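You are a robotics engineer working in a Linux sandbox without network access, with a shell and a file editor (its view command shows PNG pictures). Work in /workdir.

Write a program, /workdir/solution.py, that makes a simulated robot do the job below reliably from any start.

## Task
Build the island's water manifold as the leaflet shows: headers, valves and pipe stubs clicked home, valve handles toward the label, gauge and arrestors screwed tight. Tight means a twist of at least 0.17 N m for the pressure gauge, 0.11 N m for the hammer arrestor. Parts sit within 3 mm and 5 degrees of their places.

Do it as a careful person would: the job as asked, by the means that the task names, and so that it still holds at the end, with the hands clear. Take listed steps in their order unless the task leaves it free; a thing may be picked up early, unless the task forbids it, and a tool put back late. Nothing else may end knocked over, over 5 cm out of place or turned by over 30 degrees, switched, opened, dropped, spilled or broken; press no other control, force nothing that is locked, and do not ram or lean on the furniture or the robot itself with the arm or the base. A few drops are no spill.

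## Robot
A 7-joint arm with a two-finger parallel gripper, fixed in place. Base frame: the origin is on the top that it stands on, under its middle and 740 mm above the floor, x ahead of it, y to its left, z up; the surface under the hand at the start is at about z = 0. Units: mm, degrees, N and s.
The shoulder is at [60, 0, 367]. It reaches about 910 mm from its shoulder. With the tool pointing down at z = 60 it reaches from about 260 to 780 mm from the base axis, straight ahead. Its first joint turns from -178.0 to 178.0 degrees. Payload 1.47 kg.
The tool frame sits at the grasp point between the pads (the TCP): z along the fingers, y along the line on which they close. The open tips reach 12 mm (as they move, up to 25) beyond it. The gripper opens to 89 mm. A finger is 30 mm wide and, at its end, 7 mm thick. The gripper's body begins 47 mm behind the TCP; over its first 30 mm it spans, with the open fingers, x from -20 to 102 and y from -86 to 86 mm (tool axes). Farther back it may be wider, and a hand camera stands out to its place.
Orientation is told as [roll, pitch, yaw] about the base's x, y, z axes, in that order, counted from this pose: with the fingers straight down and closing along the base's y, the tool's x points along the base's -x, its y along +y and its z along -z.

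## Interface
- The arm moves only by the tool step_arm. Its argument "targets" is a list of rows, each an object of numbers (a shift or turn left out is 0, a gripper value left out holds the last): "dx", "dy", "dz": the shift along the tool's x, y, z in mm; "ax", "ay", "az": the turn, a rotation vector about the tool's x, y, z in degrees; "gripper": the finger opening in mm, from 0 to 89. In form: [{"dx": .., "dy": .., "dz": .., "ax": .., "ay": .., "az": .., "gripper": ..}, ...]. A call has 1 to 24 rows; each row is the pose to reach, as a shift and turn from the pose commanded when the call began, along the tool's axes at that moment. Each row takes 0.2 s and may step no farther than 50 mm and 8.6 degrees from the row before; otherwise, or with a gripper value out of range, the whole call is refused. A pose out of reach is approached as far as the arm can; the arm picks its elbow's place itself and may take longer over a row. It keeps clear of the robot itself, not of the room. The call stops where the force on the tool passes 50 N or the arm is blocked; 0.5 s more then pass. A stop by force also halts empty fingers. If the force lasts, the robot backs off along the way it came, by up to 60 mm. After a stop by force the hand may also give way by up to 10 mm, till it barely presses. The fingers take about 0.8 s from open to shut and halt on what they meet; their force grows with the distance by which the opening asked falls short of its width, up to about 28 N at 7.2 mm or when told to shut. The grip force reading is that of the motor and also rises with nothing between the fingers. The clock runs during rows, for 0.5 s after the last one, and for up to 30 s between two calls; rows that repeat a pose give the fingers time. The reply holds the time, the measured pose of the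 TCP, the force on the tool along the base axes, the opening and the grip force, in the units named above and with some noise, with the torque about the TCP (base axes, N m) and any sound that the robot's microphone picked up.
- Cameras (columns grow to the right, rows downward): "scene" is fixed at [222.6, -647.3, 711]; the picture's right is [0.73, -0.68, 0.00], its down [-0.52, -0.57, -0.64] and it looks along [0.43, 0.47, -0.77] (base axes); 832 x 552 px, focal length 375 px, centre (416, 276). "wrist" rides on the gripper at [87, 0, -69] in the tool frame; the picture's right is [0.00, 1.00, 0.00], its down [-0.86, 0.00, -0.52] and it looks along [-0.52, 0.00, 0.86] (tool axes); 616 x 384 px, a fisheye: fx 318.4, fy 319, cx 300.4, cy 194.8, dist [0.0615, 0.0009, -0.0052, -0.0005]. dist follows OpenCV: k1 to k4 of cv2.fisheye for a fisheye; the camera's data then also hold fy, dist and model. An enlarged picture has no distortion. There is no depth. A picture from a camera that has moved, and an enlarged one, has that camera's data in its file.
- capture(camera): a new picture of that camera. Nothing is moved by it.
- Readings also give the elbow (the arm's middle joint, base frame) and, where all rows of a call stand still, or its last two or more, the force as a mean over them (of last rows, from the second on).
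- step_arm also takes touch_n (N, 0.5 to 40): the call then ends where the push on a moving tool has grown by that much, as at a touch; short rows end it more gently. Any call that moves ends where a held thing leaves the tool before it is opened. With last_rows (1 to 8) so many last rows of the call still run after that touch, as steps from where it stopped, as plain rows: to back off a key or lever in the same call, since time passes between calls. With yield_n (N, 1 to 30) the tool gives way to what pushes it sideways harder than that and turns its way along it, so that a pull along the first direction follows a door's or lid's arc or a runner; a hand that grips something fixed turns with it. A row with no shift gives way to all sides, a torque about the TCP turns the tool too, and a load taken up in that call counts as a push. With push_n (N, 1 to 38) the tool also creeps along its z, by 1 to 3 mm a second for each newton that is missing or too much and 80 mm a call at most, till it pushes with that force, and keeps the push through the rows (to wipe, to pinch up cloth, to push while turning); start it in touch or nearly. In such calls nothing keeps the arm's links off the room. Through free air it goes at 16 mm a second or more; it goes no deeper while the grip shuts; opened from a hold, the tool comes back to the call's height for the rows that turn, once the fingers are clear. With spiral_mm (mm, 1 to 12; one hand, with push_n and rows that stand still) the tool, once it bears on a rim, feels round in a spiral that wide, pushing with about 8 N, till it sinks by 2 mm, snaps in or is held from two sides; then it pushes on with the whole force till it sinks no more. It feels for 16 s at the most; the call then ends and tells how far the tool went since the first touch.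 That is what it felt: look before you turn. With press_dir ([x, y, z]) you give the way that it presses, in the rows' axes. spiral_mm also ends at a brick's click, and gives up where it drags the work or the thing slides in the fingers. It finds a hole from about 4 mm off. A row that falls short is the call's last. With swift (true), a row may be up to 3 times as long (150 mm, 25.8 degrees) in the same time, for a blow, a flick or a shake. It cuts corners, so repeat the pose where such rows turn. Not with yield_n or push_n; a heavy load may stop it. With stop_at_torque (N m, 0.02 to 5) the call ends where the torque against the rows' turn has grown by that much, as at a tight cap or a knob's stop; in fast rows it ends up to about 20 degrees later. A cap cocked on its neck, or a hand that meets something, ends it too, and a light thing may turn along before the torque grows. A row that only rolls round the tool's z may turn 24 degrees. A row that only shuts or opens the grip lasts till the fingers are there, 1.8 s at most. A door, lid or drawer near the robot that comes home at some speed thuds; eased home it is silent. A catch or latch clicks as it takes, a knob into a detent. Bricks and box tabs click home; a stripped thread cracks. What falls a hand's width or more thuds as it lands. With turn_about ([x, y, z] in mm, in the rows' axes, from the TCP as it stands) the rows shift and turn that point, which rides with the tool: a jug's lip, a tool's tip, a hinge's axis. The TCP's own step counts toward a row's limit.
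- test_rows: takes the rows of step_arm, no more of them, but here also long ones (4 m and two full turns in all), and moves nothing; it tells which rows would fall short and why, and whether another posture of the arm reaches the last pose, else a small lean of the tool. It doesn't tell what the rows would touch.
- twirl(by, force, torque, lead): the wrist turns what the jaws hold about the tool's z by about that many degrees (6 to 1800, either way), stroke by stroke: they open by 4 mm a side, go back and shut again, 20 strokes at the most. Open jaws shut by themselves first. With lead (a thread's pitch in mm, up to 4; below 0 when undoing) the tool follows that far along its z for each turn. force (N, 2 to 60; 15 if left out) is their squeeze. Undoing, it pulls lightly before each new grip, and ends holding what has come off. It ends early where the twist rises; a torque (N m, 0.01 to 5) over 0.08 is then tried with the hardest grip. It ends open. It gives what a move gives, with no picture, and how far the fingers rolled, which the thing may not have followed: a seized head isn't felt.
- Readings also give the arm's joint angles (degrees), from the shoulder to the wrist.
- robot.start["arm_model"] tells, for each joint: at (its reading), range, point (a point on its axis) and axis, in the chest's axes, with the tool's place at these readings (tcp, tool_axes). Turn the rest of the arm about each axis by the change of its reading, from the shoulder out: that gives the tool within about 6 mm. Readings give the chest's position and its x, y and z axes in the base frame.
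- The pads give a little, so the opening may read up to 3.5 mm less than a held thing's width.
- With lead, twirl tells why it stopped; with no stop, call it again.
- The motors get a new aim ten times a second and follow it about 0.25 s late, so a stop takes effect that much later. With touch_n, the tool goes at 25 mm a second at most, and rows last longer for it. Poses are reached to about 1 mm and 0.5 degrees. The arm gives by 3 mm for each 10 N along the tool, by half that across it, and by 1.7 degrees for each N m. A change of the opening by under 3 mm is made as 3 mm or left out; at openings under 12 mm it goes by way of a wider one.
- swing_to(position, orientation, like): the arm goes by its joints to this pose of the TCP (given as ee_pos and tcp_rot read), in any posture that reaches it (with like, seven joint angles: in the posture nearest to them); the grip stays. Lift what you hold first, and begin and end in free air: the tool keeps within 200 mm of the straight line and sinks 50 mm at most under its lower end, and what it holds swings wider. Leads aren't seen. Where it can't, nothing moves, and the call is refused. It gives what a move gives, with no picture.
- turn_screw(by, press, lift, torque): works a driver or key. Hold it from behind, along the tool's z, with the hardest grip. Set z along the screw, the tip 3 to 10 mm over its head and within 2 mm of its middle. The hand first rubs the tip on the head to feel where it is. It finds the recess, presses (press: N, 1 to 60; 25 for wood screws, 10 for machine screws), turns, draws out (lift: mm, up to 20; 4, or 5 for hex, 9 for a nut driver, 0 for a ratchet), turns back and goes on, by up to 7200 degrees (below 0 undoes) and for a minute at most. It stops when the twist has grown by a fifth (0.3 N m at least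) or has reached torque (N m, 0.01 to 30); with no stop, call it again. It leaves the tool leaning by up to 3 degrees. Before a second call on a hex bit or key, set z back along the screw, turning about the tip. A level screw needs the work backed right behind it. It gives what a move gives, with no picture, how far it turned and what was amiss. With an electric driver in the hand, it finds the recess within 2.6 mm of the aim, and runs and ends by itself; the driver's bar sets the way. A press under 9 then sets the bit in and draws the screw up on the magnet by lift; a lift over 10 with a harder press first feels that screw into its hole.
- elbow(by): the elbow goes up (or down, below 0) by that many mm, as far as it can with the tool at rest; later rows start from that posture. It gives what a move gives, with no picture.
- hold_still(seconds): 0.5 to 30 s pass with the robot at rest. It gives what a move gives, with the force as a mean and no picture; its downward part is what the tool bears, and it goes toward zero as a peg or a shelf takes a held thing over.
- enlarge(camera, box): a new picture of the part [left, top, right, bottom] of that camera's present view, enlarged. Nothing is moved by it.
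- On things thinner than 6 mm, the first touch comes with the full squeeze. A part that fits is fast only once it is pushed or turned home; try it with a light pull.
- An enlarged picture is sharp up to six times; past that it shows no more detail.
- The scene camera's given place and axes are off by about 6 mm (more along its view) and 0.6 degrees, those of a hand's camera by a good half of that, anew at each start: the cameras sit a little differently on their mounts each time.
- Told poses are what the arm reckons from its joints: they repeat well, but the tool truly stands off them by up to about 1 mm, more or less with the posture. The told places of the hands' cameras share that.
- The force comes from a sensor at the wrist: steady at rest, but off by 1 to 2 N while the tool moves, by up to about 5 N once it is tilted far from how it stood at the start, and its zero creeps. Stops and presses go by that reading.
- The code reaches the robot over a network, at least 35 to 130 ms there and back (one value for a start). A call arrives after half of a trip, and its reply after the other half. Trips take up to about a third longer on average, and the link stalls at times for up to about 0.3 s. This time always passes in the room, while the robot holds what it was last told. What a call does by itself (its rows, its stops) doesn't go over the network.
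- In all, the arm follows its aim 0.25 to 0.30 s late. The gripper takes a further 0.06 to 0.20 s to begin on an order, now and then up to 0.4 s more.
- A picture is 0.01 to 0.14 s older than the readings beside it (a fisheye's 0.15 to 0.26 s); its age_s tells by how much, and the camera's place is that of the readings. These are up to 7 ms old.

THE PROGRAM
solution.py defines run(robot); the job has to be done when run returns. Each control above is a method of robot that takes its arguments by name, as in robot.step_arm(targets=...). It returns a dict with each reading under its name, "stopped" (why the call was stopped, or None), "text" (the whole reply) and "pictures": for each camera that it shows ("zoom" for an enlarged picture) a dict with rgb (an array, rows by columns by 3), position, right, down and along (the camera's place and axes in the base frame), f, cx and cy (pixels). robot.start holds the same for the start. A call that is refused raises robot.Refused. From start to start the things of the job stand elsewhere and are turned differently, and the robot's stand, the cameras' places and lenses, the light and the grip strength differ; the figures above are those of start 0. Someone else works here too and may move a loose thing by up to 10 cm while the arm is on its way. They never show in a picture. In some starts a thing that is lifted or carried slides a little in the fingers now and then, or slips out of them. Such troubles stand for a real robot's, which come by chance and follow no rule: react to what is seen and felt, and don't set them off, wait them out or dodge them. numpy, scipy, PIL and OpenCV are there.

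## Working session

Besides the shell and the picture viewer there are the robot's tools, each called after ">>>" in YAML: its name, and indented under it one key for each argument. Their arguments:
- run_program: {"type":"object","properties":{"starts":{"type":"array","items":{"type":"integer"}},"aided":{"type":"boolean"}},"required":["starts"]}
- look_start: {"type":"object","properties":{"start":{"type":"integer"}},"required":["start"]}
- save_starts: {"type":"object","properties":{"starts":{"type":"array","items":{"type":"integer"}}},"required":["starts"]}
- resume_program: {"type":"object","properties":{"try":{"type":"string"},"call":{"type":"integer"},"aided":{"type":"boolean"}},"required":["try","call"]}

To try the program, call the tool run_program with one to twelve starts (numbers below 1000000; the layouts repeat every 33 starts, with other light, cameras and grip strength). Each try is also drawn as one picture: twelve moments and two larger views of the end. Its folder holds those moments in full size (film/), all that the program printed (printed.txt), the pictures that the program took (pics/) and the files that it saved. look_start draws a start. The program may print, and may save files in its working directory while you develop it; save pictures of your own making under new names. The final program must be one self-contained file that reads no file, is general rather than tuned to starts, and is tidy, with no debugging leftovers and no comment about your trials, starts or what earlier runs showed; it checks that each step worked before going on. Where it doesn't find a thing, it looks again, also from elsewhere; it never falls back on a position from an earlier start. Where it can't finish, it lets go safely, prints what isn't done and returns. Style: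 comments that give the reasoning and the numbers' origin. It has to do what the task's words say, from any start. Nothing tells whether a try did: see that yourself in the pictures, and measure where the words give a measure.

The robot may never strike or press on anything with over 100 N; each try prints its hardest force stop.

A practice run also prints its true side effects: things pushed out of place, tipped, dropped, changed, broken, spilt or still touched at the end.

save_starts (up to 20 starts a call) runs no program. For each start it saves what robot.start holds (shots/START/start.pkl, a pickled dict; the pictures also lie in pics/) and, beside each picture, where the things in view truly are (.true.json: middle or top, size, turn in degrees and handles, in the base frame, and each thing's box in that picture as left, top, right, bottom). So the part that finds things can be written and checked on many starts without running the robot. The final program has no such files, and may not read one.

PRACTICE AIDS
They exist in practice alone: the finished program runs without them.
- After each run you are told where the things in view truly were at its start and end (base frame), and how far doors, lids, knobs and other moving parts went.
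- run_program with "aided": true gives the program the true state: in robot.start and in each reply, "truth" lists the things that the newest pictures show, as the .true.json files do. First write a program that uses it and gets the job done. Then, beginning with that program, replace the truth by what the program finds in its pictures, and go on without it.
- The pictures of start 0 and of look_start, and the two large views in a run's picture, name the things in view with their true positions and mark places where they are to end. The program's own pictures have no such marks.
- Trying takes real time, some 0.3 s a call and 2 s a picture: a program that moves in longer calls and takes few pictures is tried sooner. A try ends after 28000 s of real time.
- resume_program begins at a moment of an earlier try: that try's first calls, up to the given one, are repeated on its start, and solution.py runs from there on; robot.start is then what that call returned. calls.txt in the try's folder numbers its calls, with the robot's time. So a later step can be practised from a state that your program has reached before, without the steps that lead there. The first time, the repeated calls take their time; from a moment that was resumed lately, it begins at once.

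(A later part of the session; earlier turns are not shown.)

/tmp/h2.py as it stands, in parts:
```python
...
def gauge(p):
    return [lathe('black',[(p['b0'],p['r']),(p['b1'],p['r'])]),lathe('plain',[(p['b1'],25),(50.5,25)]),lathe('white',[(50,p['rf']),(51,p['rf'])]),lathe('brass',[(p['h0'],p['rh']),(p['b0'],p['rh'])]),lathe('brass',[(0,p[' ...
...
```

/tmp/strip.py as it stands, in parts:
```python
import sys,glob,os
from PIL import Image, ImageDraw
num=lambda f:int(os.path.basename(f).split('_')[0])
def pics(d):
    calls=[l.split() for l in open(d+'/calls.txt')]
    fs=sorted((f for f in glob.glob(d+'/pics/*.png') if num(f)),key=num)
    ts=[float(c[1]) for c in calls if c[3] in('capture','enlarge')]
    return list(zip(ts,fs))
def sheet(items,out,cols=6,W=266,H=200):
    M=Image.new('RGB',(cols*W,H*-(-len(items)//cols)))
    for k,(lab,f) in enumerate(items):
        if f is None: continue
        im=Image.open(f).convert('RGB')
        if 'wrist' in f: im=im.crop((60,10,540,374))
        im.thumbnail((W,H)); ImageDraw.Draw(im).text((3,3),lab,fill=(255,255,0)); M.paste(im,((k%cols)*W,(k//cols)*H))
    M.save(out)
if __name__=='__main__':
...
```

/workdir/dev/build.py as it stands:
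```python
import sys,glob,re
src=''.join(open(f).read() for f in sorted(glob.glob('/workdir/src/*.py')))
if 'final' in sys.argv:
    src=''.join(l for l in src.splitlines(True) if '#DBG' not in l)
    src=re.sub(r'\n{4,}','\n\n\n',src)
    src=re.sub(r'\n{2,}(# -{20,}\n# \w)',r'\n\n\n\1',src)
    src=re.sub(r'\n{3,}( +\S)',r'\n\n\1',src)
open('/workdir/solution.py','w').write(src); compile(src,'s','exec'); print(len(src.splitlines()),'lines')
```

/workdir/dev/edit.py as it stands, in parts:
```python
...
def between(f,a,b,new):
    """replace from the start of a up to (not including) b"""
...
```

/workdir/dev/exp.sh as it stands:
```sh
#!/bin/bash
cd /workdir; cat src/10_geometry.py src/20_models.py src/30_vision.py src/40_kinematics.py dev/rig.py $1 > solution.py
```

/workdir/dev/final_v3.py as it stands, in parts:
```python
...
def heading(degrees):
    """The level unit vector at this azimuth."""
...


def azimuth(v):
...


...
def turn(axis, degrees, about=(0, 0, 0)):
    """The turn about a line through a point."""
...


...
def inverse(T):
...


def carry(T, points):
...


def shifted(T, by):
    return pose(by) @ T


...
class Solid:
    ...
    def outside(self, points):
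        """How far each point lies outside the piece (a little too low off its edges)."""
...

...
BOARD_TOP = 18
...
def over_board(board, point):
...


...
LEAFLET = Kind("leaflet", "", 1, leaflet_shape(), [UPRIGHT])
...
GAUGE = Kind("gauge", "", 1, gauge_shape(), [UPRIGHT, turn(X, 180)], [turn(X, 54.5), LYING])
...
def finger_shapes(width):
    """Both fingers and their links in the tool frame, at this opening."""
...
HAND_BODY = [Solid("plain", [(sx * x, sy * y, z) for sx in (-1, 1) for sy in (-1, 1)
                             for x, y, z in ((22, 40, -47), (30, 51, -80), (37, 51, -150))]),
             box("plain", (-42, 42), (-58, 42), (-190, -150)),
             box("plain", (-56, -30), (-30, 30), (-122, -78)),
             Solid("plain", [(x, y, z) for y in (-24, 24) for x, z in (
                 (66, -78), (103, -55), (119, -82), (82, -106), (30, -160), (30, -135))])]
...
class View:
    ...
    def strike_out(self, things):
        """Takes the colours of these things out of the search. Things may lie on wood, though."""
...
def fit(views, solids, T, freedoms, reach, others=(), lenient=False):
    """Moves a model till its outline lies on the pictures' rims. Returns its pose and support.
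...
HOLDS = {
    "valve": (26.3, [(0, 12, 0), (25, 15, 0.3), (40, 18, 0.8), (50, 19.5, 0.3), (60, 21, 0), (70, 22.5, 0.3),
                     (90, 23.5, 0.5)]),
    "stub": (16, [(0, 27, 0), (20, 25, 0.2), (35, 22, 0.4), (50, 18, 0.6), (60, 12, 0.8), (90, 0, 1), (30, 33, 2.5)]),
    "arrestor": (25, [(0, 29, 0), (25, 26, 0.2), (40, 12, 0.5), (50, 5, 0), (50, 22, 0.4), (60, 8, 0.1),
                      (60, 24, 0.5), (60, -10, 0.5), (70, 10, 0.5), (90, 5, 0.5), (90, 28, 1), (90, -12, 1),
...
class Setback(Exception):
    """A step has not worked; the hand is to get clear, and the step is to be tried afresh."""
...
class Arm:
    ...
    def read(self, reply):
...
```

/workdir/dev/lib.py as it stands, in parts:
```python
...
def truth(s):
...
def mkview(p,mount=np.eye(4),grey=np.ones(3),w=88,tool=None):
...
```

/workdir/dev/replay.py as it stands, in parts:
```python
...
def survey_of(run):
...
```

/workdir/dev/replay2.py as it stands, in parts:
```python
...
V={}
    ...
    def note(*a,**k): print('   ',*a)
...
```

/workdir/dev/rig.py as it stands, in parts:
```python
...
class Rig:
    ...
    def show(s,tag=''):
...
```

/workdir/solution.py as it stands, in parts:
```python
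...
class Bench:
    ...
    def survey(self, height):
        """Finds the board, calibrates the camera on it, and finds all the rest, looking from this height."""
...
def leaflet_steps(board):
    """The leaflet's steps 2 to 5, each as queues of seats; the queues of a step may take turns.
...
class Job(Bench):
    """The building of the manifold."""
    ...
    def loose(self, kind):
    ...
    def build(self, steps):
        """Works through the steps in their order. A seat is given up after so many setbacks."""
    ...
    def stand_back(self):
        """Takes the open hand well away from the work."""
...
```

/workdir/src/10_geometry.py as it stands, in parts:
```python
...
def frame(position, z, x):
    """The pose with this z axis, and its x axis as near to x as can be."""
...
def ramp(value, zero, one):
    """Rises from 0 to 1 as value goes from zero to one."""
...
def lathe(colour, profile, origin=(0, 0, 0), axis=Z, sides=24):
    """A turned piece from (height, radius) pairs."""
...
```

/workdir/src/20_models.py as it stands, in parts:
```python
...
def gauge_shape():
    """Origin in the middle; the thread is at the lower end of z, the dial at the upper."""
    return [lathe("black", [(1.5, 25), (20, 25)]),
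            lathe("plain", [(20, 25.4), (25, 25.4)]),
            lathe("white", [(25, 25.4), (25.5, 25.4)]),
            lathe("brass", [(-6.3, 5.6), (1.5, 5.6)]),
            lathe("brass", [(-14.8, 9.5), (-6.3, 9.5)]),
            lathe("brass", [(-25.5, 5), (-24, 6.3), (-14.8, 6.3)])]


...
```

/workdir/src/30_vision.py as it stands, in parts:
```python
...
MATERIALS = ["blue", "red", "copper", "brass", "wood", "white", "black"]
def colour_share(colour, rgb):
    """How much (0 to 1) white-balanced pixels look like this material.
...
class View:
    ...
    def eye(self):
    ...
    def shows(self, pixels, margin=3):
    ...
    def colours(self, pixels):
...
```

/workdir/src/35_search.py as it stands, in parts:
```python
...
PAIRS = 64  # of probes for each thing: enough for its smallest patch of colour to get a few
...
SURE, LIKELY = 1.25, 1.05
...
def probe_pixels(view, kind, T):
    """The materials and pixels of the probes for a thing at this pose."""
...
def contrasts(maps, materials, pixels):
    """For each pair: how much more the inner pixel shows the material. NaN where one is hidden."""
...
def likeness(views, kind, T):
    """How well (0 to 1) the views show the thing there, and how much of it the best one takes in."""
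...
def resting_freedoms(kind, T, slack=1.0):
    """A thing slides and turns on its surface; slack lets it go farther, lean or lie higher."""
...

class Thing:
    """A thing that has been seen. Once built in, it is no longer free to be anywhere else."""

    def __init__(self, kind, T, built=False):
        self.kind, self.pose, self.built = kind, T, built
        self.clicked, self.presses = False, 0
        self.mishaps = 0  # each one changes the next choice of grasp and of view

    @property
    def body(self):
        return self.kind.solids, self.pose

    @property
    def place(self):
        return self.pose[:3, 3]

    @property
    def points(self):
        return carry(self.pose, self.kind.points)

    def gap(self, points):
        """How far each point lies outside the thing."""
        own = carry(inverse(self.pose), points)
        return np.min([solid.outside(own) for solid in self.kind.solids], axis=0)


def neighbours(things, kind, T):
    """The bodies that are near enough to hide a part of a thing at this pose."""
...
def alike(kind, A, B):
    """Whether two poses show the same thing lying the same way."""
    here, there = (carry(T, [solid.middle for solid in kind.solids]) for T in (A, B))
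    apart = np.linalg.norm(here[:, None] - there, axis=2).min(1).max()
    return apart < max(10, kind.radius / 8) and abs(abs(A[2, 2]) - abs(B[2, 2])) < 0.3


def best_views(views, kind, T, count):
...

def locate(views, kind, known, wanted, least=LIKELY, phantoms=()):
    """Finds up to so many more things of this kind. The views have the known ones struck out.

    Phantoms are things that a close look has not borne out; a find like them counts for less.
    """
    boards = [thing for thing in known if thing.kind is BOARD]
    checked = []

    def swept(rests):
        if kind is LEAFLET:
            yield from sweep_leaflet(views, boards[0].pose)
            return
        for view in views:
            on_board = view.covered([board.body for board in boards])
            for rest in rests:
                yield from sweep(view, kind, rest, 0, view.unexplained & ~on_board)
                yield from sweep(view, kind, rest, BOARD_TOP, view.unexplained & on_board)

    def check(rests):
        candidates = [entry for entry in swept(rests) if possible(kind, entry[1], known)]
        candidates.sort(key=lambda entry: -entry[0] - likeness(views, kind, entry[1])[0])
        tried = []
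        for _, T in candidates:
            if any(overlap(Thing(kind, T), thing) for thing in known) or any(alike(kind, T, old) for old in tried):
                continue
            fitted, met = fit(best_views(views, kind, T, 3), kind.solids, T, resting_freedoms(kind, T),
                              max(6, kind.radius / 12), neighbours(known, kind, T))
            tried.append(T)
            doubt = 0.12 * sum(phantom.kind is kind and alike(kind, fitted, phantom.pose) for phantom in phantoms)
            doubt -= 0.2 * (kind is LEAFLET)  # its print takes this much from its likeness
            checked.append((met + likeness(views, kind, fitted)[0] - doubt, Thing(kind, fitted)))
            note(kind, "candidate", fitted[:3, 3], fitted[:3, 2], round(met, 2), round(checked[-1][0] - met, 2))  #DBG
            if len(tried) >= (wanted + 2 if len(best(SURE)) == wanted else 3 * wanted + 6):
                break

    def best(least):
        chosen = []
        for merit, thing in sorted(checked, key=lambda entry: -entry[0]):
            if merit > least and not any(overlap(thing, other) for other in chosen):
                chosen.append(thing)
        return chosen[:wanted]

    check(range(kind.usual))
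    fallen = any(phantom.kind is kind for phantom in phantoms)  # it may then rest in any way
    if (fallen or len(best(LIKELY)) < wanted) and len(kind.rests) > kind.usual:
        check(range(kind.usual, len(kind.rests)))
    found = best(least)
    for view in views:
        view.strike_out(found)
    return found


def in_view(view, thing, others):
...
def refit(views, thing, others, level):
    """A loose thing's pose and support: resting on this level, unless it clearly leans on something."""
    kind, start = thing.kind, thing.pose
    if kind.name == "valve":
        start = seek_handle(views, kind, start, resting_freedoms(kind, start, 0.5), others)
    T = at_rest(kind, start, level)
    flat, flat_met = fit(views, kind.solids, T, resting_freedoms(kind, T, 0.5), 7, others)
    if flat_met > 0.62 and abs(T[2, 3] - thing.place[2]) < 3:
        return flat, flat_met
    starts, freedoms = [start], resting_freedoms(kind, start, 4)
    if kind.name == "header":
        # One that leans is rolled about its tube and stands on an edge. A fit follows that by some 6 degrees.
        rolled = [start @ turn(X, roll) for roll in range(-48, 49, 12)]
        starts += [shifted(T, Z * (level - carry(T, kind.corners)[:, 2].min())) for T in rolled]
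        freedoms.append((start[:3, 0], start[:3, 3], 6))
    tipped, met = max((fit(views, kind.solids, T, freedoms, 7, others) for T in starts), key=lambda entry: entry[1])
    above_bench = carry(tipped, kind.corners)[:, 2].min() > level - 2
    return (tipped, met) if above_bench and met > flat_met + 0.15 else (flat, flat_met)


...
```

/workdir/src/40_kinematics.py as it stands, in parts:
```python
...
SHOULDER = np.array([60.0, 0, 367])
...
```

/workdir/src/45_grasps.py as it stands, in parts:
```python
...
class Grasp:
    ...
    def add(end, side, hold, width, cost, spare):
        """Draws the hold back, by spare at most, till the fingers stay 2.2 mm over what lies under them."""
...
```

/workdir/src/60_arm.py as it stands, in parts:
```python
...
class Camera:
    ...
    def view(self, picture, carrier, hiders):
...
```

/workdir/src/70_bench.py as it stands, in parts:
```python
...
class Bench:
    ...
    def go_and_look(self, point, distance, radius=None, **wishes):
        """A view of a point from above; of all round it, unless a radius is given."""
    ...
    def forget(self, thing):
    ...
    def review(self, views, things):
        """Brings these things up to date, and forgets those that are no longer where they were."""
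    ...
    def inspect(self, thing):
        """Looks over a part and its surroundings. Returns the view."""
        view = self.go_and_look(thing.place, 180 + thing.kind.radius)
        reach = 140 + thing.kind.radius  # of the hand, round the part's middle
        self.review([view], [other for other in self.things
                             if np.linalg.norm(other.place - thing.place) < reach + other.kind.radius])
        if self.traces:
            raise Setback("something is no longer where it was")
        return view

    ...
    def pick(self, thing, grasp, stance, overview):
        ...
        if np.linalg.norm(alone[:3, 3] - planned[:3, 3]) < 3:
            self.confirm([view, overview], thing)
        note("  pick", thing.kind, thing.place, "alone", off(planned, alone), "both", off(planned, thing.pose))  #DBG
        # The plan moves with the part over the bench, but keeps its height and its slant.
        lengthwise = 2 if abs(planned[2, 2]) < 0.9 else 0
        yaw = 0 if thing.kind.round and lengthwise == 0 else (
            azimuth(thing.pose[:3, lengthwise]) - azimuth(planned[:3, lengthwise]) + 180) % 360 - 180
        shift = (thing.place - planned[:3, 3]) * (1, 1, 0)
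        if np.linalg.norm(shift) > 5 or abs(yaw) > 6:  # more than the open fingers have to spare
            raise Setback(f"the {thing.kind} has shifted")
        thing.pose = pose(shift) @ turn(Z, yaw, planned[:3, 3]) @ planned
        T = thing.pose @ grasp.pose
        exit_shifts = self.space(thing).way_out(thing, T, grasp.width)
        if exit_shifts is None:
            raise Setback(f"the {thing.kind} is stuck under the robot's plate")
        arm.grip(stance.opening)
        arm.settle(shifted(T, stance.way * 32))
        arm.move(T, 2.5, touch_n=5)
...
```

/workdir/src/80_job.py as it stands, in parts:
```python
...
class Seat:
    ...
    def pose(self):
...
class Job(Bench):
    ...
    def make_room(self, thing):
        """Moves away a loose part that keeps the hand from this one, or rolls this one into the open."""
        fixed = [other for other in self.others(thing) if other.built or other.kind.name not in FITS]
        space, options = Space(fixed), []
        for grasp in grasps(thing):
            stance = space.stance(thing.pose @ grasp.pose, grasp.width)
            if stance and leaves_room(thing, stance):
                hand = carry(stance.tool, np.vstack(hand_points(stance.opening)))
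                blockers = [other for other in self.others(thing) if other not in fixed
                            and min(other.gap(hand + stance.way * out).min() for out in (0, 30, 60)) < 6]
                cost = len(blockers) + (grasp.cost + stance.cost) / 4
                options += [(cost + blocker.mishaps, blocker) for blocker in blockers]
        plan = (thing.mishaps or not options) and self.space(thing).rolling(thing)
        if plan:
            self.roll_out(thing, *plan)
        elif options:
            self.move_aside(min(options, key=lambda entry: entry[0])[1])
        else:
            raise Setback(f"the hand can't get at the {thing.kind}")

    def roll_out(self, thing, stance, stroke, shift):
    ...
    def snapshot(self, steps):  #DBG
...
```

```bash
cd /workdir && cat dev/edit.py && cp -r src dev/src_v3
python3 - <<'E'
import re
def sub(path,a,b):
    s=open(path).read(); assert s.count(a)==1,(path,a,s.count(a)); open(path,'w').write(s.replace(a,b))
S='src/35_search.py'
sub(S,'''class Thing:
    """A thing that has been seen. Once built in, it is no longer free to be anywhere else."""

    def __init__(self, kind, T, built=False):
        self.kind, self.pose, self.built = kind, T, built
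''','''def propped_fits(views, kind, T, level, others):
    """(pose, support) pairs for a small part that lies about as at T, but with one side up on something.

    On the board's edge, 18 mm high, the parts slope by 10 to 40 degrees; a fit follows some 6 of them.
    """
    sides = range(0, 360, 60) if abs(T[2, 2]) > 0.5 else azimuth(T[:3, 2]) + np.array([90, 270])
    sight = views[0].eye - T[:3, 3]  # raised along this line, it keeps its place in the picture
    for side, slope in itertools.product(sides, (12, 24, 36)):
        start = turn(heading(side), slope, T[:3, 3]) @ T
        start = shifted(start, sight / sight[2] * (level - carry(start, kind.corners)[:, 2].min()))
        fitted, met = fit(views, kind.solids, start, resting_freedoms(kind, start, 3), 7, others)
        points = carry(fitted, kind.points)
        raised = points[points[:, 2] > level + 6]
        if any(solid.outside(carry(inverse(at), raised)).min() < 4 for solids, at in others for solid in solids):
            yield fitted, met


class Thing:
    """A thing that has been seen. Once built in, it is no longer free to be anywhere else."""

    def __init__(self, kind, T, built=False, fallen=False):
        self.kind, self.pose, self.built = kind, T, built
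        self.fallen = fallen  # it may then rest in any way
''')
sub(S,'''    checked = []

    def swept''','''    fallen = any(phantom.kind is kind for phantom in phantoms)
    checked = []

    def swept''')
sub(S,'''    def check(rests):
''','''    def enter(T, met):
        like, seen = likeness(views, kind, T)
        doubt = 0.12 * sum(phantom.kind is kind and alike(kind, T, phantom.pose) for phantom in phantoms)
        doubt -= 0.2 * (kind is LEAFLET)  # its print takes this much from its likeness
        # A part of the gauge is just light beside dark, as any edge is; three quarters of it have to show.
        share = min(seen / 0.75, 1) if kind is GAUGE else 1
        checked.append(((met + like) * share - doubt, Thing(kind, T, fallen=fallen)))
        note(kind, "candidate", T[:3, 3], T[:3, 2], round(met, 2), round(like, 2), round(checked[-1][0], 2))  #DBG

    def check(rests):
''')
sub(S,'''            fitted, met = fit(best_views(views, kind, T, 3), kind.solids, T, resting_freedoms(kind, T),
                              max(6, kind.radius / 12), neighbours(known, kind, T))
            tried.append(T)
            doubt = 0.12 * sum(phantom.kind is kind and alike(kind, fitted, phantom.pose) for phantom in phantoms)
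            doubt -= 0.2 * (kind is LEAFLET)  # its print takes this much from its likeness
            checked.append((met + likeness(views, kind, fitted)[0] - doubt, Thing(kind, fitted)))
            note(kind, "candidate", fitted[:3, 3], fitted[:3, 2], round(met, 2), round(checked[-1][0] - met, 2))  #DBG
''','''            enter(*fit(best_views(views, kind, T, 3), kind.solids, T, resting_freedoms(kind, T),
                       max(6, kind.radius / 12), neighbours(known, kind, T)))
            tried.append(T)
''')
sub(S,'''    fallen = any(phantom.kind is kind for phantom in phantoms)  # it may then rest in any way
    if (fallen or len(best(LIKELY)) < wanted) and len(kind.rests) > kind.usual:
        check(range(kind.usual, len(kind.rests)))
''','''    if (fallen or len(best(LIKELY)) < wanted) and len(kind.rests) > kind.usual:
        check(range(kind.usual, len(kind.rests)))
    if fallen and kind.name in HOLDS and len(best(SURE)) < wanted:
        for _, thing in sorted(checked, key=lambda entry: -entry[0])[:wanted + 5]:
            T, level = thing.pose, BOARD_TOP * over_board(boards[0].pose, thing.place)
            for entry in propped_fits(best_views(views, kind, T, 3), kind, T, level, neighbours(known, kind, T)):
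                enter(*entry)
''')
sub(S,'''    tipped, met = max((fit(views, kind.solids, T, freedoms, 7, others) for T in starts), key=lambda entry: entry[1])
''','''    fits = [fit(views, kind.solids, start, freedoms, 7, others) for start in starts]
    if thing.fallen and kind.name in HOLDS:
        fits += propped_fits(views, kind, T, level, others)
    tipped, met = max(fits, key=lambda entry: entry[1])
''')
sub('src/70_bench.py','''        if np.linalg.norm(shift) > 5 or abs(yaw) > 6:  # more than the open fingers have to spare
''','''        # More than this the open fingers don't have to spare; a steep part's yaw matters less.
        if np.linalg.norm(shift) > 5 or abs(yaw) * np.linalg.norm(planned[:2, lengthwise]) > 6:
''')
sub('src/80_job.py','''        else:
            raise Setback(f"the hand can't get at''','''        else:
            if thing.kind is GAUGE:  # in a nook, a shadow may have passed for it
                self.forget(thing)
            raise Setback(f"the hand can't get at''')
E
cat > dev/replay5.py <<'E'
from replay2 import *
import time
ts=list(V)
for a,b in zip([None]+ts,ts):
    if b>890: break
    P2=[mkview(V[t].picture,mount,grey) for t in (a,b) if t and b-t<15]
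    for v in P2: v.hiders[0]=(finger_shapes(88)+HAND_BODY[:1],v.carrier); v.strike_out(things)
    t0=time.time(); F=locate(P2,GAUGE,things,1,LIKELY,ph); out=''
    for x in F:
        out=f'{x.place} {x.pose[:3,2]} like {likeness(P2,GAUGE,x.pose)[0]:.2f}'
    print(b,len(P2),round(time.time()-t0),out)
E
cd /tmp; /workdir/dev/py /workdir/dev/replay5.py
```

```text
def sub(f,a,b):
    f='/workdir/src/'+f; s=open(f).read(); assert s.count(a)==1,(f,s.count(a),a); open(f,'w').write(s.replace(a,b))
def between(f,a,b,new):
    """replace from the start of a up to (not including) b"""
    f='/workdir/src/'+f; s=open(f).read(); assert s.count(a)==1,(f,s.count(a),a); i=s.index(a); j=s.index(b,i+1) if b else len(s); open(f,'w').write(s[:i]+new+s[j:])
319 1 11 [190.2 -98.5  39.8] [0.5 0.4 0.7] like 0.32
328 2 19 [190.2 -98.5  39.8] [0.5 0.4 0.7] like 0.32
358 1 6 
363 2 11 [360.3  45.6  32.8] [ 0.  -0.4 -0.9] like 0.24
374 2 12 [357.1  50.6  37.9] [ 0.1 -0.4 -0.9] like 0.27
385 2 14 [358.4  49.9  36.3] [-0.  -0.4 -0.9] like 0.33
391 2 14 [360.5  46.4  33.4] [-0.  -0.4 -0.9] like 0.33
396 2 13 [361.8  45.1  32.7] [-0.1 -0.4 -0.9] like 0.32
476 1 12 
637 1 11 [356.8  36.3  28.4] [-0.1  0.3  0.9] like 0.68
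666 1 9 
676 2 17 
707 1 7 [362.7  46.1  30.7] [-0.1 -0.4 -0.9] like 0.24
713 2 12 [361.5  44.9  31.3] [-0.  -0.4 -0.9] like 0.28
722 2 10 [360.   48.   33.4] [-0.  -0.4 -0.9] like 0.34
734 2 12 [360.3  46.9  33.6] [ 0.  -0.3 -1. ] like 0.83
759 1 9 [358.   36.8  26.7] [-0.   0.3  0.9] like 0.84
764 2 13 [360.2  38.1  19.1] [-0.1  0.4  0.9] like 0.73
775 2 14 
787 2 16 [362.1  45.8  33.9] [ 0.1 -0.3 -0.9] like 0.32
797 2 20 
808 2 21 [183.5 -65.1  43.1] [0.5 0.4 0.8] like 0.55
818 2 17 [183.5 -65.1  43.1] [0.5 0.4 0.8] like 0.55
829 2 14 [360.5  47.8  33.1] [ 0.  -0.4 -0.9] like 0.27
841 2 11 [359.7  50.1  34.8] [-0.  -0.4 -0.9] like 0.32
868 1 8 [359.4  36.2  24.5] [-0.1  0.3  0.9] like 0.80
874 2 13 [359.4  36.2  24.5] [-0.1  0.3  0.9] like 0.80
887 2 13 
```

```bash
cd /workdir && dev/py - <<'E'
from edit import *
between('35_search.py','def propped_fits','class Thing:','''def propped_fits(views, kind, T, level, others):
    """(pose, support) pairs for a small part that lies about as at T, but with one side up on something.

    On the board's edge, 18 mm high, the parts slope by 10 to 40 degrees; a fit follows some 6 of them.
    """
    def propped(T, tolerance):
        """Whether it stands on the level, and touches something else higher up without cutting into it."""
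        points = carry(T, kind.points)
        raised = points[points[:, 2] > level + 1.5 * tolerance]
        gap = min([solid.outside(carry(inverse(at), raised)).min() for solids, at in others for solid in solids],
                  default=np.inf)
        return max(abs(gap), abs(points[:, 2].min() - level)) < tolerance

    sides = range(0, 360, 60) if abs(T[2, 2]) > 0.5 else azimuth(T[:3, 2]) + np.array([90, 270])
    sight = views[0].eye - T[:3, 3]  # raised along this line, it keeps its place in the picture
    for side, slope in itertools.product(sides, (12, 24, 36)):
        start = turn(heading(side), slope, T[:3, 3]) @ T
        start = shifted(start, sight / sight[2] * (level - carry(start, kind.corners)[:, 2].min()))
        if propped(start, 9):
            fitted, met = fit(views, kind.solids, start, resting_freedoms(kind, start, 3), 7, others)
            if propped(fitted, 3.5):
                yield fitted, met


''')
sub('35_search.py','''    return apart < max(10, kind.radius / 8) and abs(abs(A[2, 2]) - abs(B[2, 2])) < 0.3''',
'''    rises = np.abs([A[2, 2], B[2, 2]]) if kind.two_ended else [A[2, 2], B[2, 2]]
    return apart < max(10, kind.radius / 8) and np.ptp(rises) < 0.3''')
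sub('20_models.py','''            lathe("plain", [(20, 25.4), (25, 25.4)]),
            lathe("white", [(25, 25.4), (25.5, 25.4)]),''','''            lathe("plain", [(20, 25.4), (25.45, 25.4)]),
            lathe("white", [(25.45, 25.4), (25.5, 25.4)]),''')
E
sed -n '/^class Solid/,/^def first_hit/p' src/10_geometry.py; cd /tmp; /workdir/dev/py /workdir/dev/replay5.py
```

```text
class Solid:
    """A convex piece of a thing, in one colour."""

    def __init__(self, colour, corners):
        self.colour = colour
        self.corners = np.asarray(corners, float)
        self.planes = np.unique(ConvexHull(self.corners).equations.round(4), axis=0)
        self.middle = (self.corners.min(0) + self.corners.max(0)) / 2
        self.radius = np.linalg.norm(self.corners - self.middle, axis=1).max()

    def outside(self, points):
        """How far each point lies outside the piece (a little too low off its edges)."""
        return (points @ self.planes[:, :3].T + self.planes[:, 3]).max(1)

    def surface(self, spacing):
        """Points all over the piece, about this far apart."""
        axes = [np.linspace(low, high, int((high - low) / spacing) + 2)
                for low, high in zip(self.corners.min(0), self.corners.max(0))]
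        points = np.stack(np.meshgrid(*axes), -1).reshape(-1, 3)
        points = points[np.abs(self.outside(points)) < spacing / 2]
        for _ in range(2):
            gaps = points @ self.planes[:, :3].T + self.planes[:, 3]
            points = points - gaps.max(1)[:, None] * self.planes[gaps.argmax(1), :3]
        return points

    def distance(self, origins, directions):
        """How far each ray goes till it enters the piece; inf where it misses."""
        origins, directions = np.broadcast_arrays(origins, directions)
        found = np.full(len(origins), np.inf)
        near = np.linalg.norm(np.cross(self.middle - origins, directions), axis=1) < self.radius
        slope = directions[near] @ self.planes[:, :3].T
        slope[np.abs(slope) < 1e-9] = 1e-9
        reach = -(origins[near] @ self.planes[:, :3].T + self.planes[:, 3]) / slope
        enter = np.where(slope < 0, reach, -np.inf).max(1)
        leave = np.where(slope > 0, reach, np.inf).min(1)
        found[near] = np.where((enter < leave) & (enter > 0), enter, np.inf)
        return found


def lathe(colour, profile, origin=(0, 0, 0), axis=Z, sides=24):
    """A turned piece from (height, radius) pairs."""
    a = np.arange(sides) * 2 * np.pi / sides
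    rings = [np.column_stack([r * np.cos(a), r * np.sin(a), np.full(sides, h)]) for h, r in profile]
    return Solid(colour, carry(frame(origin, axis, np.roll(axis, 1)), np.vstack(rings)))


def box(colour, xs, ys, zs):
    return Solid(colour, list(itertools.product(xs, ys, zs)))


def first_hit(bodies, origins, directions):
319 1 8 
328 2 12 
358 1 6 [362.2  46.9  32.7] [-0.2 -0.3 -0.9] like 0.30
363 2 12 [362.1  45.8  32.5] [-0.2 -0.4 -0.9] like 0.39
374 2 11 [361.   46.5  34.3] [-0.1 -0.3 -1. ] like 0.45
385 2 10 [359.   48.3  35.5] [-0.  -0.3 -0.9] like 0.36
391 2 13 [360.6  45.9  33. ] [-0.  -0.4 -0.9] like 0.35
396 2 12 [360.4  46.8  33.9] [ 0.  -0.4 -0.9] like 0.39
476 1 11 
637 1 11 
666 1 10 
676 2 16 
707 1 7 [362.7  46.1  30.7] [-0.1 -0.4 -0.9] like 0.24
713 2 11 [361.7  44.6  31.3] [-0.  -0.4 -0.9] like 0.31
722 2 10 [360.8  46.5  32.5] [-0.  -0.4 -0.9] like 0.36
734 2 12 [361.3  45.8  33.9] [-0.1 -0.2 -1. ] like 0.90
759 1 7 [359.   37.1  27.9] [-0.1  0.3  0.9] like 0.84
764 2 13 
775 2 13 
787 2 15 [361.1  34.2  26.8] [-0.1  0.2  1. ] like 0.55
797 2 21 
808 2 21 
818 2 19 
829 2 11 [360.5  47.8  33.1] [ 0.  -0.4 -0.9] like 0.27
841 2 8 [361.1  47.4  32.5] [-0.  -0.4 -0.9] like 0.32
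868 1 9 [357.3  36.6  25.8] [-0.   0.3  1. ] like 0.75
874 2 15 [357.3  36.6  25.8] [-0.   0.3  1. ] like 0.75
887 2 15 
```

```bash
cd /tmp && cat > /workdir/dev/replay6.py <<'E'
from replay2 import *
import lib
def parts(views,kind,T):
    tot,w,n=np.zeros(7),np.zeros(7),np.zeros(7)
    for v in views:
        m,p=probe_pixels(v,kind,T); c=contrasts(v.maps,m,p); s=np.isfinite(c)
        np.add.at(tot,m[:PAIRS][s],c[s]); np.add.at(w,m[:PAIRS][s],1); np.add.at(n,m[:PAIRS],1)
    return ' '.join(f'{MATERIALS[i]} {tot[i]/max(w[i],1e-9):.2f} ({w[i]:.0f}/{n[i]:.0f})' for i in range(7) if n[i])
L=[]
def note(kind,tag,p,z,met,like,merit,**k): L.append((merit,met,like,p,z))
lib.note=note
for t in map(int,sys.argv[1:]):
    v=V[t]; v.strike_out(things); L.clear(); print(t,round(v.eye[2]))
    locate([v],GAUGE,things,1,9,ph)
    for merit,met,like,p,z in sorted(L,key=lambda e:-e[0])[:6]:
        T=frame(p,z,X); print('   ',merit,met,like,p,z,parts([v],GAUGE,T))
E
/workdir/dev/py /workdir/dev/replay6.py 319 637 707 722 759 775 868
```

```text
319 383
    0.85 0.4 0.44 [360.7  46.8  32. ] [ 0.  -0.4 -0.9] brass 0.65 (18/18) black 0.37 (46/46)
    0.84 0.37 0.47 [179.4 -41.8  37.5] [0.6 0.5 0.6] white 0.44 (49/49) black 0.24 (15/15)
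    0.83 0.39 0.44 [360.7  47.1  33.1] [ 0.  -0.4 -0.9] brass 0.61 (18/18) black 0.37 (46/46)
    0.8 0.37 0.43 [361.5  46.4  32.7] [-0.  -0.4 -0.9] brass 0.64 (18/18) black 0.30 (46/46)
    0.79 0.36 0.43 [360.1  46.6  32.4] [ 0.  -0.4 -0.9] brass 0.55 (18/18) black 0.36 (46/46)
    0.78 0.36 0.42 [360.2  49.2  34.5] [ 0.  -0.5 -0.8] brass 0.40 (20/20) black 0.39 (44/44)
637 309
    0.8 0.3 0.49 [383.7   8.6  25.3] [-0.1 -0.4  0.9] white 0.43 (31/40) black 0.79 (24/24)
    0.77 0.27 0.63 [ 131.9 -127.    25.4] [ 1.   0.1 -0. ] brass 0.00 (2/25) black 0.29 (39/39)
    0.73 0.21 0.53 [ 179.6 -208.2   37.5] [0.1 0.8 0.6] white 0.63 (38/43) black 0.52 (5/21)
    0.72 0.2 0.62 [ 170.1 -210.    37.5] [0.5 0.7 0.6] white 0.59 (35/49) black 0.36 (11/15)
    0.72 0.27 0.45 [385.    8.2  25.8] [-0.2 -0.3  0.9] white 0.42 (39/49) black 0.61 (15/15)
    0.71 0.26 0.49 [131.8 -97.4  25.4] [ 1. -0. -0.] brass 0.00 (3/17) white 0.66 (19/19) black 0.49 (22/28)
707 383
    1.06 0.49 0.57 [362.7  46.1  30.7] [-0.1 -0.4 -0.9] brass 0.97 (18/18) black 0.47 (46/46)
    1.04 0.46 0.58 [360.3  49.   34.5] [ 0.1 -0.5 -0.9] brass 0.81 (18/18) black 0.49 (46/46)
    0.97 0.45 0.52 [360.4  49.8  35.1] [ 0.  -0.5 -0.8] brass 0.64 (18/18) black 0.49 (46/46)
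    0.96 0.48 0.48 [362.9  46.5  31. ] [-0.1 -0.4 -0.9] brass 0.80 (18/18) black 0.46 (46/46)
    0.94 0.47 0.47 [362.9  47.3  32.7] [-0.1 -0.4 -0.9] brass 0.70 (18/18) black 0.45 (46/46)
    0.88 0.44 0.45 [359.6  48.6  36.2] [ 0.1 -0.4 -0.9] brass 1.00 (18/18) black 0.29 (46/46)
722 497
    1.53 0.77 0.75 [360.3  46.9  33.7] [ 0.  -0.3 -1. ] brass 0.64 (20/20) black 0.73 (44/44)
    1.51 0.77 0.73 [360.6  47.5  32.8] [-0.  -0.4 -0.9] brass 0.95 (20/20) black 0.74 (44/44)
    1.47 0.75 0.72 [361.4  46.4  34.2] [-0.1 -0.2 -1. ] brass 0.72 (21/21) black 0.67 (43/43)
    1.46 0.7 0.75 [361.4  48.8  35.7] [-0.2 -0.3 -0.9] brass 0.69 (23/23) black 0.60 (41/41)
    1.46 0.76 0.71 [359.5  49.3  34.7] [-0.  -0.4 -0.9] brass 0.85 (20/20) black 0.73 (44/44)
    1.46 0.75 0.7 [359.   50.1  35.7] [-0.  -0.4 -0.9] brass 0.85 (20/20) black 0.73 (44/44)
759 367
    1.42 0.58 0.84 [359.   37.1  27.9] [-0.1  0.3  0.9] white 0.71 (35/35) black 0.94 (29/29)
    0.91 0.34 0.57 [356.2  48.   25.4] [0. 0. 1.] white 0.55 (49/49) black 0.69 (15/15)
    0.76 0.28 0.47 [ 188.  -103.2   43.5] [ 0. -0.  1.] white 0.52 (49/49) black 0.38 (15/15)
    0.75 0.46 0.29 [364.1  41.8  25. ] [-0.5 -0.3  0.8] white 0.35 (49/49) black 0.25 (15/15)
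    0.74 0.26 0.6 [ 132.5 -129.1   25.4] [ 1.  0. -0.] brass 0.00 (2/25) black 0.30 (39/39)
    0.74 0.29 0.58 [ 132.4 -108.9   25.4] [ 1.  0. -0.] brass 0.00 (1/24) black 0.34 (38/40)
775 499
    1.16 0.61 0.55 [361.1  34.2  26.8] [-0.1  0.2  1. ] brass 0.00 (9/9) white 0.44 (27/27) black 0.96 (28/28)
    1.13 0.58 0.55 [360.6  34.7  27.5] [-0.1  0.1  1. ] brass 0.00 (9/9) white 0.44 (27/27) black 0.97 (28/28)
    1.06 0.64 0.42 [360.4  33.3  23. ] [-0.   0.3  1. ] brass 0.00 (10/10) white 0.45 (25/25) black 1.00 (29/29)
    1.06 0.63 0.44 [361.7  33.   22.3] [-0.1  0.3  1. ] brass 0.00 (10/10) white 0.45 (25/25) black 0.99 (29/29)
    1.05 0.64 0.41 [360.2  33.5  25.1] [-0.   0.2  1. ] brass 0.00 (10/10) white 0.44 (25/25) black 1.00 (29/29)
    1.05 0.61 0.43 [362.2  33.5  23.1] [-0.1  0.3  1. ] brass 0.00 (10/10) white 0.45 (25/25) black 0.99 (29/29)
868 365
    1.29 0.54 0.75 [357.3  36.6  25.8] [-0.   0.3  1. ] brass 0.00 (9/9) white 0.51 (29/29) black 0.92 (26/26)
    1.23 0.58 0.66 [358.4  36.3  26.7] [-0.1  0.3  0.9] brass 0.00 (9/9) white 0.48 (29/29) black 0.96 (26/26)
    1.22 0.56 0.66 [359.3  36.2  25. ] [-0.1  0.3  0.9] brass 0.00 (9/9) white 0.53 (29/29) black 0.97 (26/26)
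    1.06 0.34 0.72 [363.4  36.1  21.5] [-0.3  0.4  0.9] white 0.61 (35/35) black 0.87 (29/29)
    1.02 0.59 0.43 [358.1  36.3  25.7] [-0.1  0.3  0.9] brass 0.00 (9/9) white 0.51 (29/29) black 0.95 (26/26)
    1.01 0.55 0.46 [357.7  36.3  23.5] [-0.   0.3  0.9] brass 0.00 (9/9) white 0.56 (29/29) black 0.95 (26/26)
```

```bash
cd /workdir && dev/py - <<'E'
from edit import *
sub('35_search.py','''def locate(views''','''def brass_on_dial(views, T):
    """Whether brass shows where a gauge at this pose has its dial: its back, stem and all, can pass for that."""
    dial = carry(T, [Z * 25.5 + heading(side) * radius for side in range(0, 360, 20) for radius in (4, 9, 14, 19)])
    pixels = [(view, view.pixels(dial)) for view in views if (view.eye - dial[0]) @ T[:3, 2] > 0]
    shares = [colour_share("brass", view.colours(at)) * view.shows(at) for view, at in pixels]
    note("  brass on dial", T[:3, 3], [round(s.mean(), 2) for s in shares], to="fits.txt")  #DBG
    return bool(shares) and np.mean(shares) > 0.05


def locate(views''')
sub('35_search.py','''        # A part of the gauge is just light beside dark, as any edge is; three quarters of it have to show.
        share = min(seen / 0.75, 1) if kind is GAUGE else 1
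        checked.append(((met + like) * share - doubt, Thing(kind, T, fallen=fallen)))
''','''        if kind is GAUGE:
            # A piece of it is just light beside dark, as any edge is; so three quarters have to show.
            doubt += (met + like) * ramp(seen, 0.75, 0) + brass_on_dial(best_views(views, kind, T, 2), T)
        checked.append((met + like - doubt, Thing(kind, T, fallen=fallen)))
''')
sub('70_bench.py','''        view = self.go_and_look(thing.place, 180 + thing.kind.radius)
        reach = 140 + thing.kind.radius  # of the hand, round the part's middle
        self.review([view], [other for other in self.things
                             if np.linalg.norm(other.place - thing.place) < reach + other.kind.radius])
''','''        # How a fallen part slopes shows only in a second look, from the side.
        bearings = [azimuth(thing.place - SHOULDER) + 100 + 130 * thing.mishaps] * thing.fallen + [None]
        views = [self.go_and_look(thing.place, 180 + thing.kind.radius, bearing=bearing) for bearing in bearings]
        reach = 140 + thing.kind.radius  # of the hand, round the part's middle
        self.review(views, [other for other in self.things
                            if np.linalg.norm(other.place - thing.place) < reach + other.kind.radius])
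''')
sub('70_bench.py','''            raise Setback("something is no longer where it was")
        return view''','''            raise Setback("something is no longer where it was")
        return views[-1]''')
E
sed -n '/^def ramp/,/^def /p' src/10_geometry.py | head -8; cd /tmp; rm -f fits.txt; /workdir/dev/py /workdir/dev/replay5.py; grep "brass on" fits.txt | awk '{k=($4>345&&$4<375&&$5>25&&$5<60)} k' | head -30
```

```text
def ramp(value, zero, one):
    """Rises from 0 to 1 as value goes from zero to one."""
    return np.clip((value - zero) / (one - zero), 0, 1)


class Solid:
    """A convex piece of a thing, in one colour."""

319 1 8 
328 2 14 
358 1 6 [362.2  46.9  32.7] [-0.2 -0.3 -0.9] like 0.30
363 2 12 [362.1  45.8  32.5] [-0.2 -0.4 -0.9] like 0.39
374 2 11 [361.   46.5  34.3] [-0.1 -0.3 -1. ] like 0.45
385 2 9 [359.   48.3  35.5] [-0.  -0.3 -0.9] like 0.36
391 2 12 [360.6  45.9  33. ] [-0.  -0.4 -0.9] like 0.35
396 2 12 [360.4  46.8  33.9] [ 0.  -0.4 -0.9] like 0.39
476 1 10 
637 1 10 
666 1 9 
676 2 16 
707 1 7 [362.7  46.1  30.7] [-0.1 -0.4 -0.9] like 0.24
713 2 11 [361.7  44.6  31.3] [-0.  -0.4 -0.9] like 0.31
722 2 10 [360.8  46.5  32.5] [-0.  -0.4 -0.9] like 0.36
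734 2 12 [361.3  45.8  33.9] [-0.1 -0.2 -1. ] like 0.90
759 1 6 
764 2 11 
775 2 14 
787 2 13 
797 2 21 
808 2 20 
818 2 18 
829 2 11 [360.5  47.8  33.1] [ 0.  -0.4 -0.9] like 0.27
841 2 8 [361.1  47.4  32.5] [-0.  -0.4 -0.9] like 0.32
868 1 8 
874 2 13 
887 2 15 
```

```bash
cd /tmp && nproc && cat > /workdir/dev/replay7.py <<'E'
from replay import *
import lib
run=sys.argv[1]; L=[]
def note(*a,**k):
    if a[0] is GAUGE: L.append((a[-1],a[2].round(),a[3][2].round(1)))
lib.note=note
P,things,mount,grey=survey_of(run)
s=int(run.split('start')[1]); T=[t['centre'] for t in truth(s) if t['name']=='pressure gauge']
g=[t for t in things if t.kind is GAUGE]; L.sort(key=lambda e:-e[0])
print(run,len(things),'err',[(t.place-T[0]).round() for t in g] if T else g and g[0].place,[(float(m),float(z)) for m,p,z in L[:3]])
E
ls /workdir/runs | grep -E '^(048|057|058|066|067)_' | OMP_NUM_THREADS=1 timeout 570 xargs -P $(nproc) -I{} /workdir/dev/py /workdir/dev/replay7.py {} 2>&1 | cut -c1-170
```

```text
2
048_start2031 19 err [array([ 1.,  1., -1.])] [(1.77, 1.0), (0.49, 1.0), (0.29, 1.0)]
048_start2042 19 err [array([-1.,  2., -4.])] [(1.83, 1.0), (0.42, 1.0), (0.33, 1.0)]
048_start2052 19 err [array([ 3.,  2., -1.])] [(1.35, 1.0), (0.57, 1.0), (0.47, 1.0)]
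048_start2071 19 err [array([ 3., -1.,  1.])] [(1.71, 1.0), (0.56, 1.0), (0.36, 1.0)]
048_start2073 19 err [array([ 2.,  2., -1.])] [(1.77, 1.0), (0.43, 1.0), (0.35, 1.0)]
048_start2078 19 err [array([ 1., -2., -1.])] [(1.45, 1.0), (0.5, 1.0), (0.47, 1.0)]
057_start144477 19 err [array([-0.,  2., -0.])] [(1.59, 1.0), (0.44, 1.0), (-0.5, 1.0)]
057_start288805 19 err [array([ 4.,  2., -1.])] [(1.75, 1.0), (0.55, 1.0), (0.26, 1.0)]
057_start420011 19 err [array([ 3.,  2., -0.])] [(1.71, 1.0), (1.69, 1.0), (0.41, 1.0)]
057_start50123 19 err [array([ 2.,  2., -4.])] [(1.79, 1.0), (0.61, 1.0), (0.34, 1.0)]
057_start655390 19 err [array([-0.,  4., -4.])] [(1.61, 1.0), (0.5, 1.0), (0.45, 1.0)]
057_start901234 19 err [array([ 6., -2.,  1.])] [(1.56, 1.0), (0.46, 1.0), (-0.53, 1.0)]
058_start188846 19 err [array([ 3., -1., -1.])] [(1.6, 1.0), (0.53, 1.0), (0.38, 1.0)]
058_start347119 19 err [array([2., 0., 2.])] [(1.68, 1.0), (0.53, 1.0), (0.39, 1.0)]
058_start569302 19 err [array([3., 2., 0.])] [(1.64, 1.0), (0.39, 1.0), (0.36, 1.0)]
058_start61207 19 err [array([1., 2., 2.])] [(1.89, 1.0), (0.44, 1.0), (0.34, 1.0)]
058_start777781 19 err [array([ 1.,  2., -1.])] [(1.48, 1.0), (0.61, 1.0), (-0.55, 1.0)]
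058_start958424 19 err [array([ 0.,  2., -2.])] [(1.73, 1.0), (0.47, 1.0), (0.38, 1.0)]
066_start152919 19 err [array([ 3., -0., -2.])] [(1.61, 1.0), (0.49, 1.0), (0.34, 1.0)]
066_start233341 19 err [array([ 0.,  3., -3.])] [(1.78, 1.0), (0.51, 1.0), (0.42, 1.0)]
066_start384765 19 err [array([ 1.,  1., -1.])] [(1.81, 1.0), (0.65, 1.0), (0.48, 1.0)]
```

```bash
cd /workdir && cat > dev/resume_gauge.txt <<'E'
/workdir/runs/060_start144477/state_survey.pkl
job = Job(arm.robot); arm = job.arm
GAUGE.count = 0
job.survey(520)
GAUGE.count = 1
steps = leaflet_steps(job.things[0])
for queue in steps[0]:
    seat = queue[0]; part = job.loose(seat.kind)[0]
    part.pose, part.built, part.clicked, seat.part, seat.done = seat.pose, True, True, part, True
pickle.dump(job.snapshot(steps), open("state_survey.pkl", "wb"))
lost = Thing(GAUGE, pose((330, 110, 150))); job.things.append(lost); job.forget(lost)
steps[1][0][0].tried = True
job.build(steps[:2])
job.stand_back()
print([(str(s.kind), s.done, s.setbacks, str(s.trouble)) for q in steps[1] for s in q])
E
cp dev/resume_gauge.txt RESUME && python3 dev/build.py
```

```text
2818 lines
```

>>> resume_program:
  try: "067_start628051"
  call: 187

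```text
start 628051: the program ran to its end; ended at 1289 s after 604 calls; force stops 0; side effects: none; picture: runs/068_start628051/film.png
truly, at the start (base frame, mm): cold header middle [281.0, 64.0, 31.0], turned 4.0 degrees; hot header middle [264.0, 168.0, 31.0], turned 4.0 degrees; hammer arrestor middle [322.0, 306.0, 13.0], turned -94.0 degrees; hammer arrestor middle [206.0, 349.0, 13.0], turned -94.0 degrees; pressure gauge middle [470.0, 261.0, 26.0], turned 119.0 degrees; blue valve middle [593.0, -448.0, 13.0], turned -102.0 degrees; blue valve middle [237.0, -602.0, 13.0], turned -144.0 degrees; blue valve middle [184.0, -367.0, 13.0], turned -76.0 degrees; red valve middle [404.0, -325.0, 13.0], turned 145.0 degrees; red valve middle [406.0, -205.0, 13.0], turned 131.0 degrees; blue pipe stub middle [210.0, -522.0, 48.0], turned -88.0 degrees; blue pipe stub middle [310.0, -518.0, 48.0], turned -88.0 degrees; blue pipe stub middle [409.0, -514.0, 48.0], turned -88.0 degrees; red pipe stub middle [260.0, -520.0, 48.0], turned -88.0 degrees; red pipe stub middle [359.0, -516.0, 48.0], turned -88.0 degrees; manifold leaflet middle [579.0, -174.0, 133.0], turned -91.0 degrees
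truly, at the end (base frame, mm): cold header middle [215.0, -154.0, 52.0], turned -90.0 degrees; hot header middle [315.0, -190.0, 52.0], turned -90.0 degrees; hammer arrestor middle [215.0, -107.0, 109.0], turned -166.0 degrees; hammer arrestor middle [315.0, -107.0, 109.0], turned -75.0 degrees; pressure gauge middle [215.0, -37.0, 86.0], turned 129.0 degrees; blue valve middle [593.0, -448.0, 13.0], turned -102.0 degrees; blue valve middle [237.0, -602.0, 13.0], turned -144.0 degrees; blue valve middle [184.0, -367.0, 13.0], turned -76.0 degrees; red valve middle [404.0, -325.0, 13.0], turned 145.0 degrees; red valve middle [406.0, -205.0, 13.0], turned 131.0 degrees; blue pipe stub middle [210.0, -522.0, 48.0], turned -88.0 degrees; blue pipe stub middle [310.0, -518.0, 48.0], turned -88.0 degrees; blue pipe stub middle [409.0, -514.0, 48.0], turned -88.0 degrees; red pipe stub middle [260.0, -520.0, 48.0], turned -88.0 degrees; red pipe stub middle [359.0, -516.0, 48.0], turned -88.0 degrees; manifold leaflet middle [579.0, -174.0, 133.0], turned -91.0 degrees
[('gauge', True, 0.5, 'no way to its seat was found'), ('arrestor', True, 1.5, 'the part slipped out of the fingers'), ('arrestor', True, 2, "the arrestor can't be made out in the fingers")]
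```

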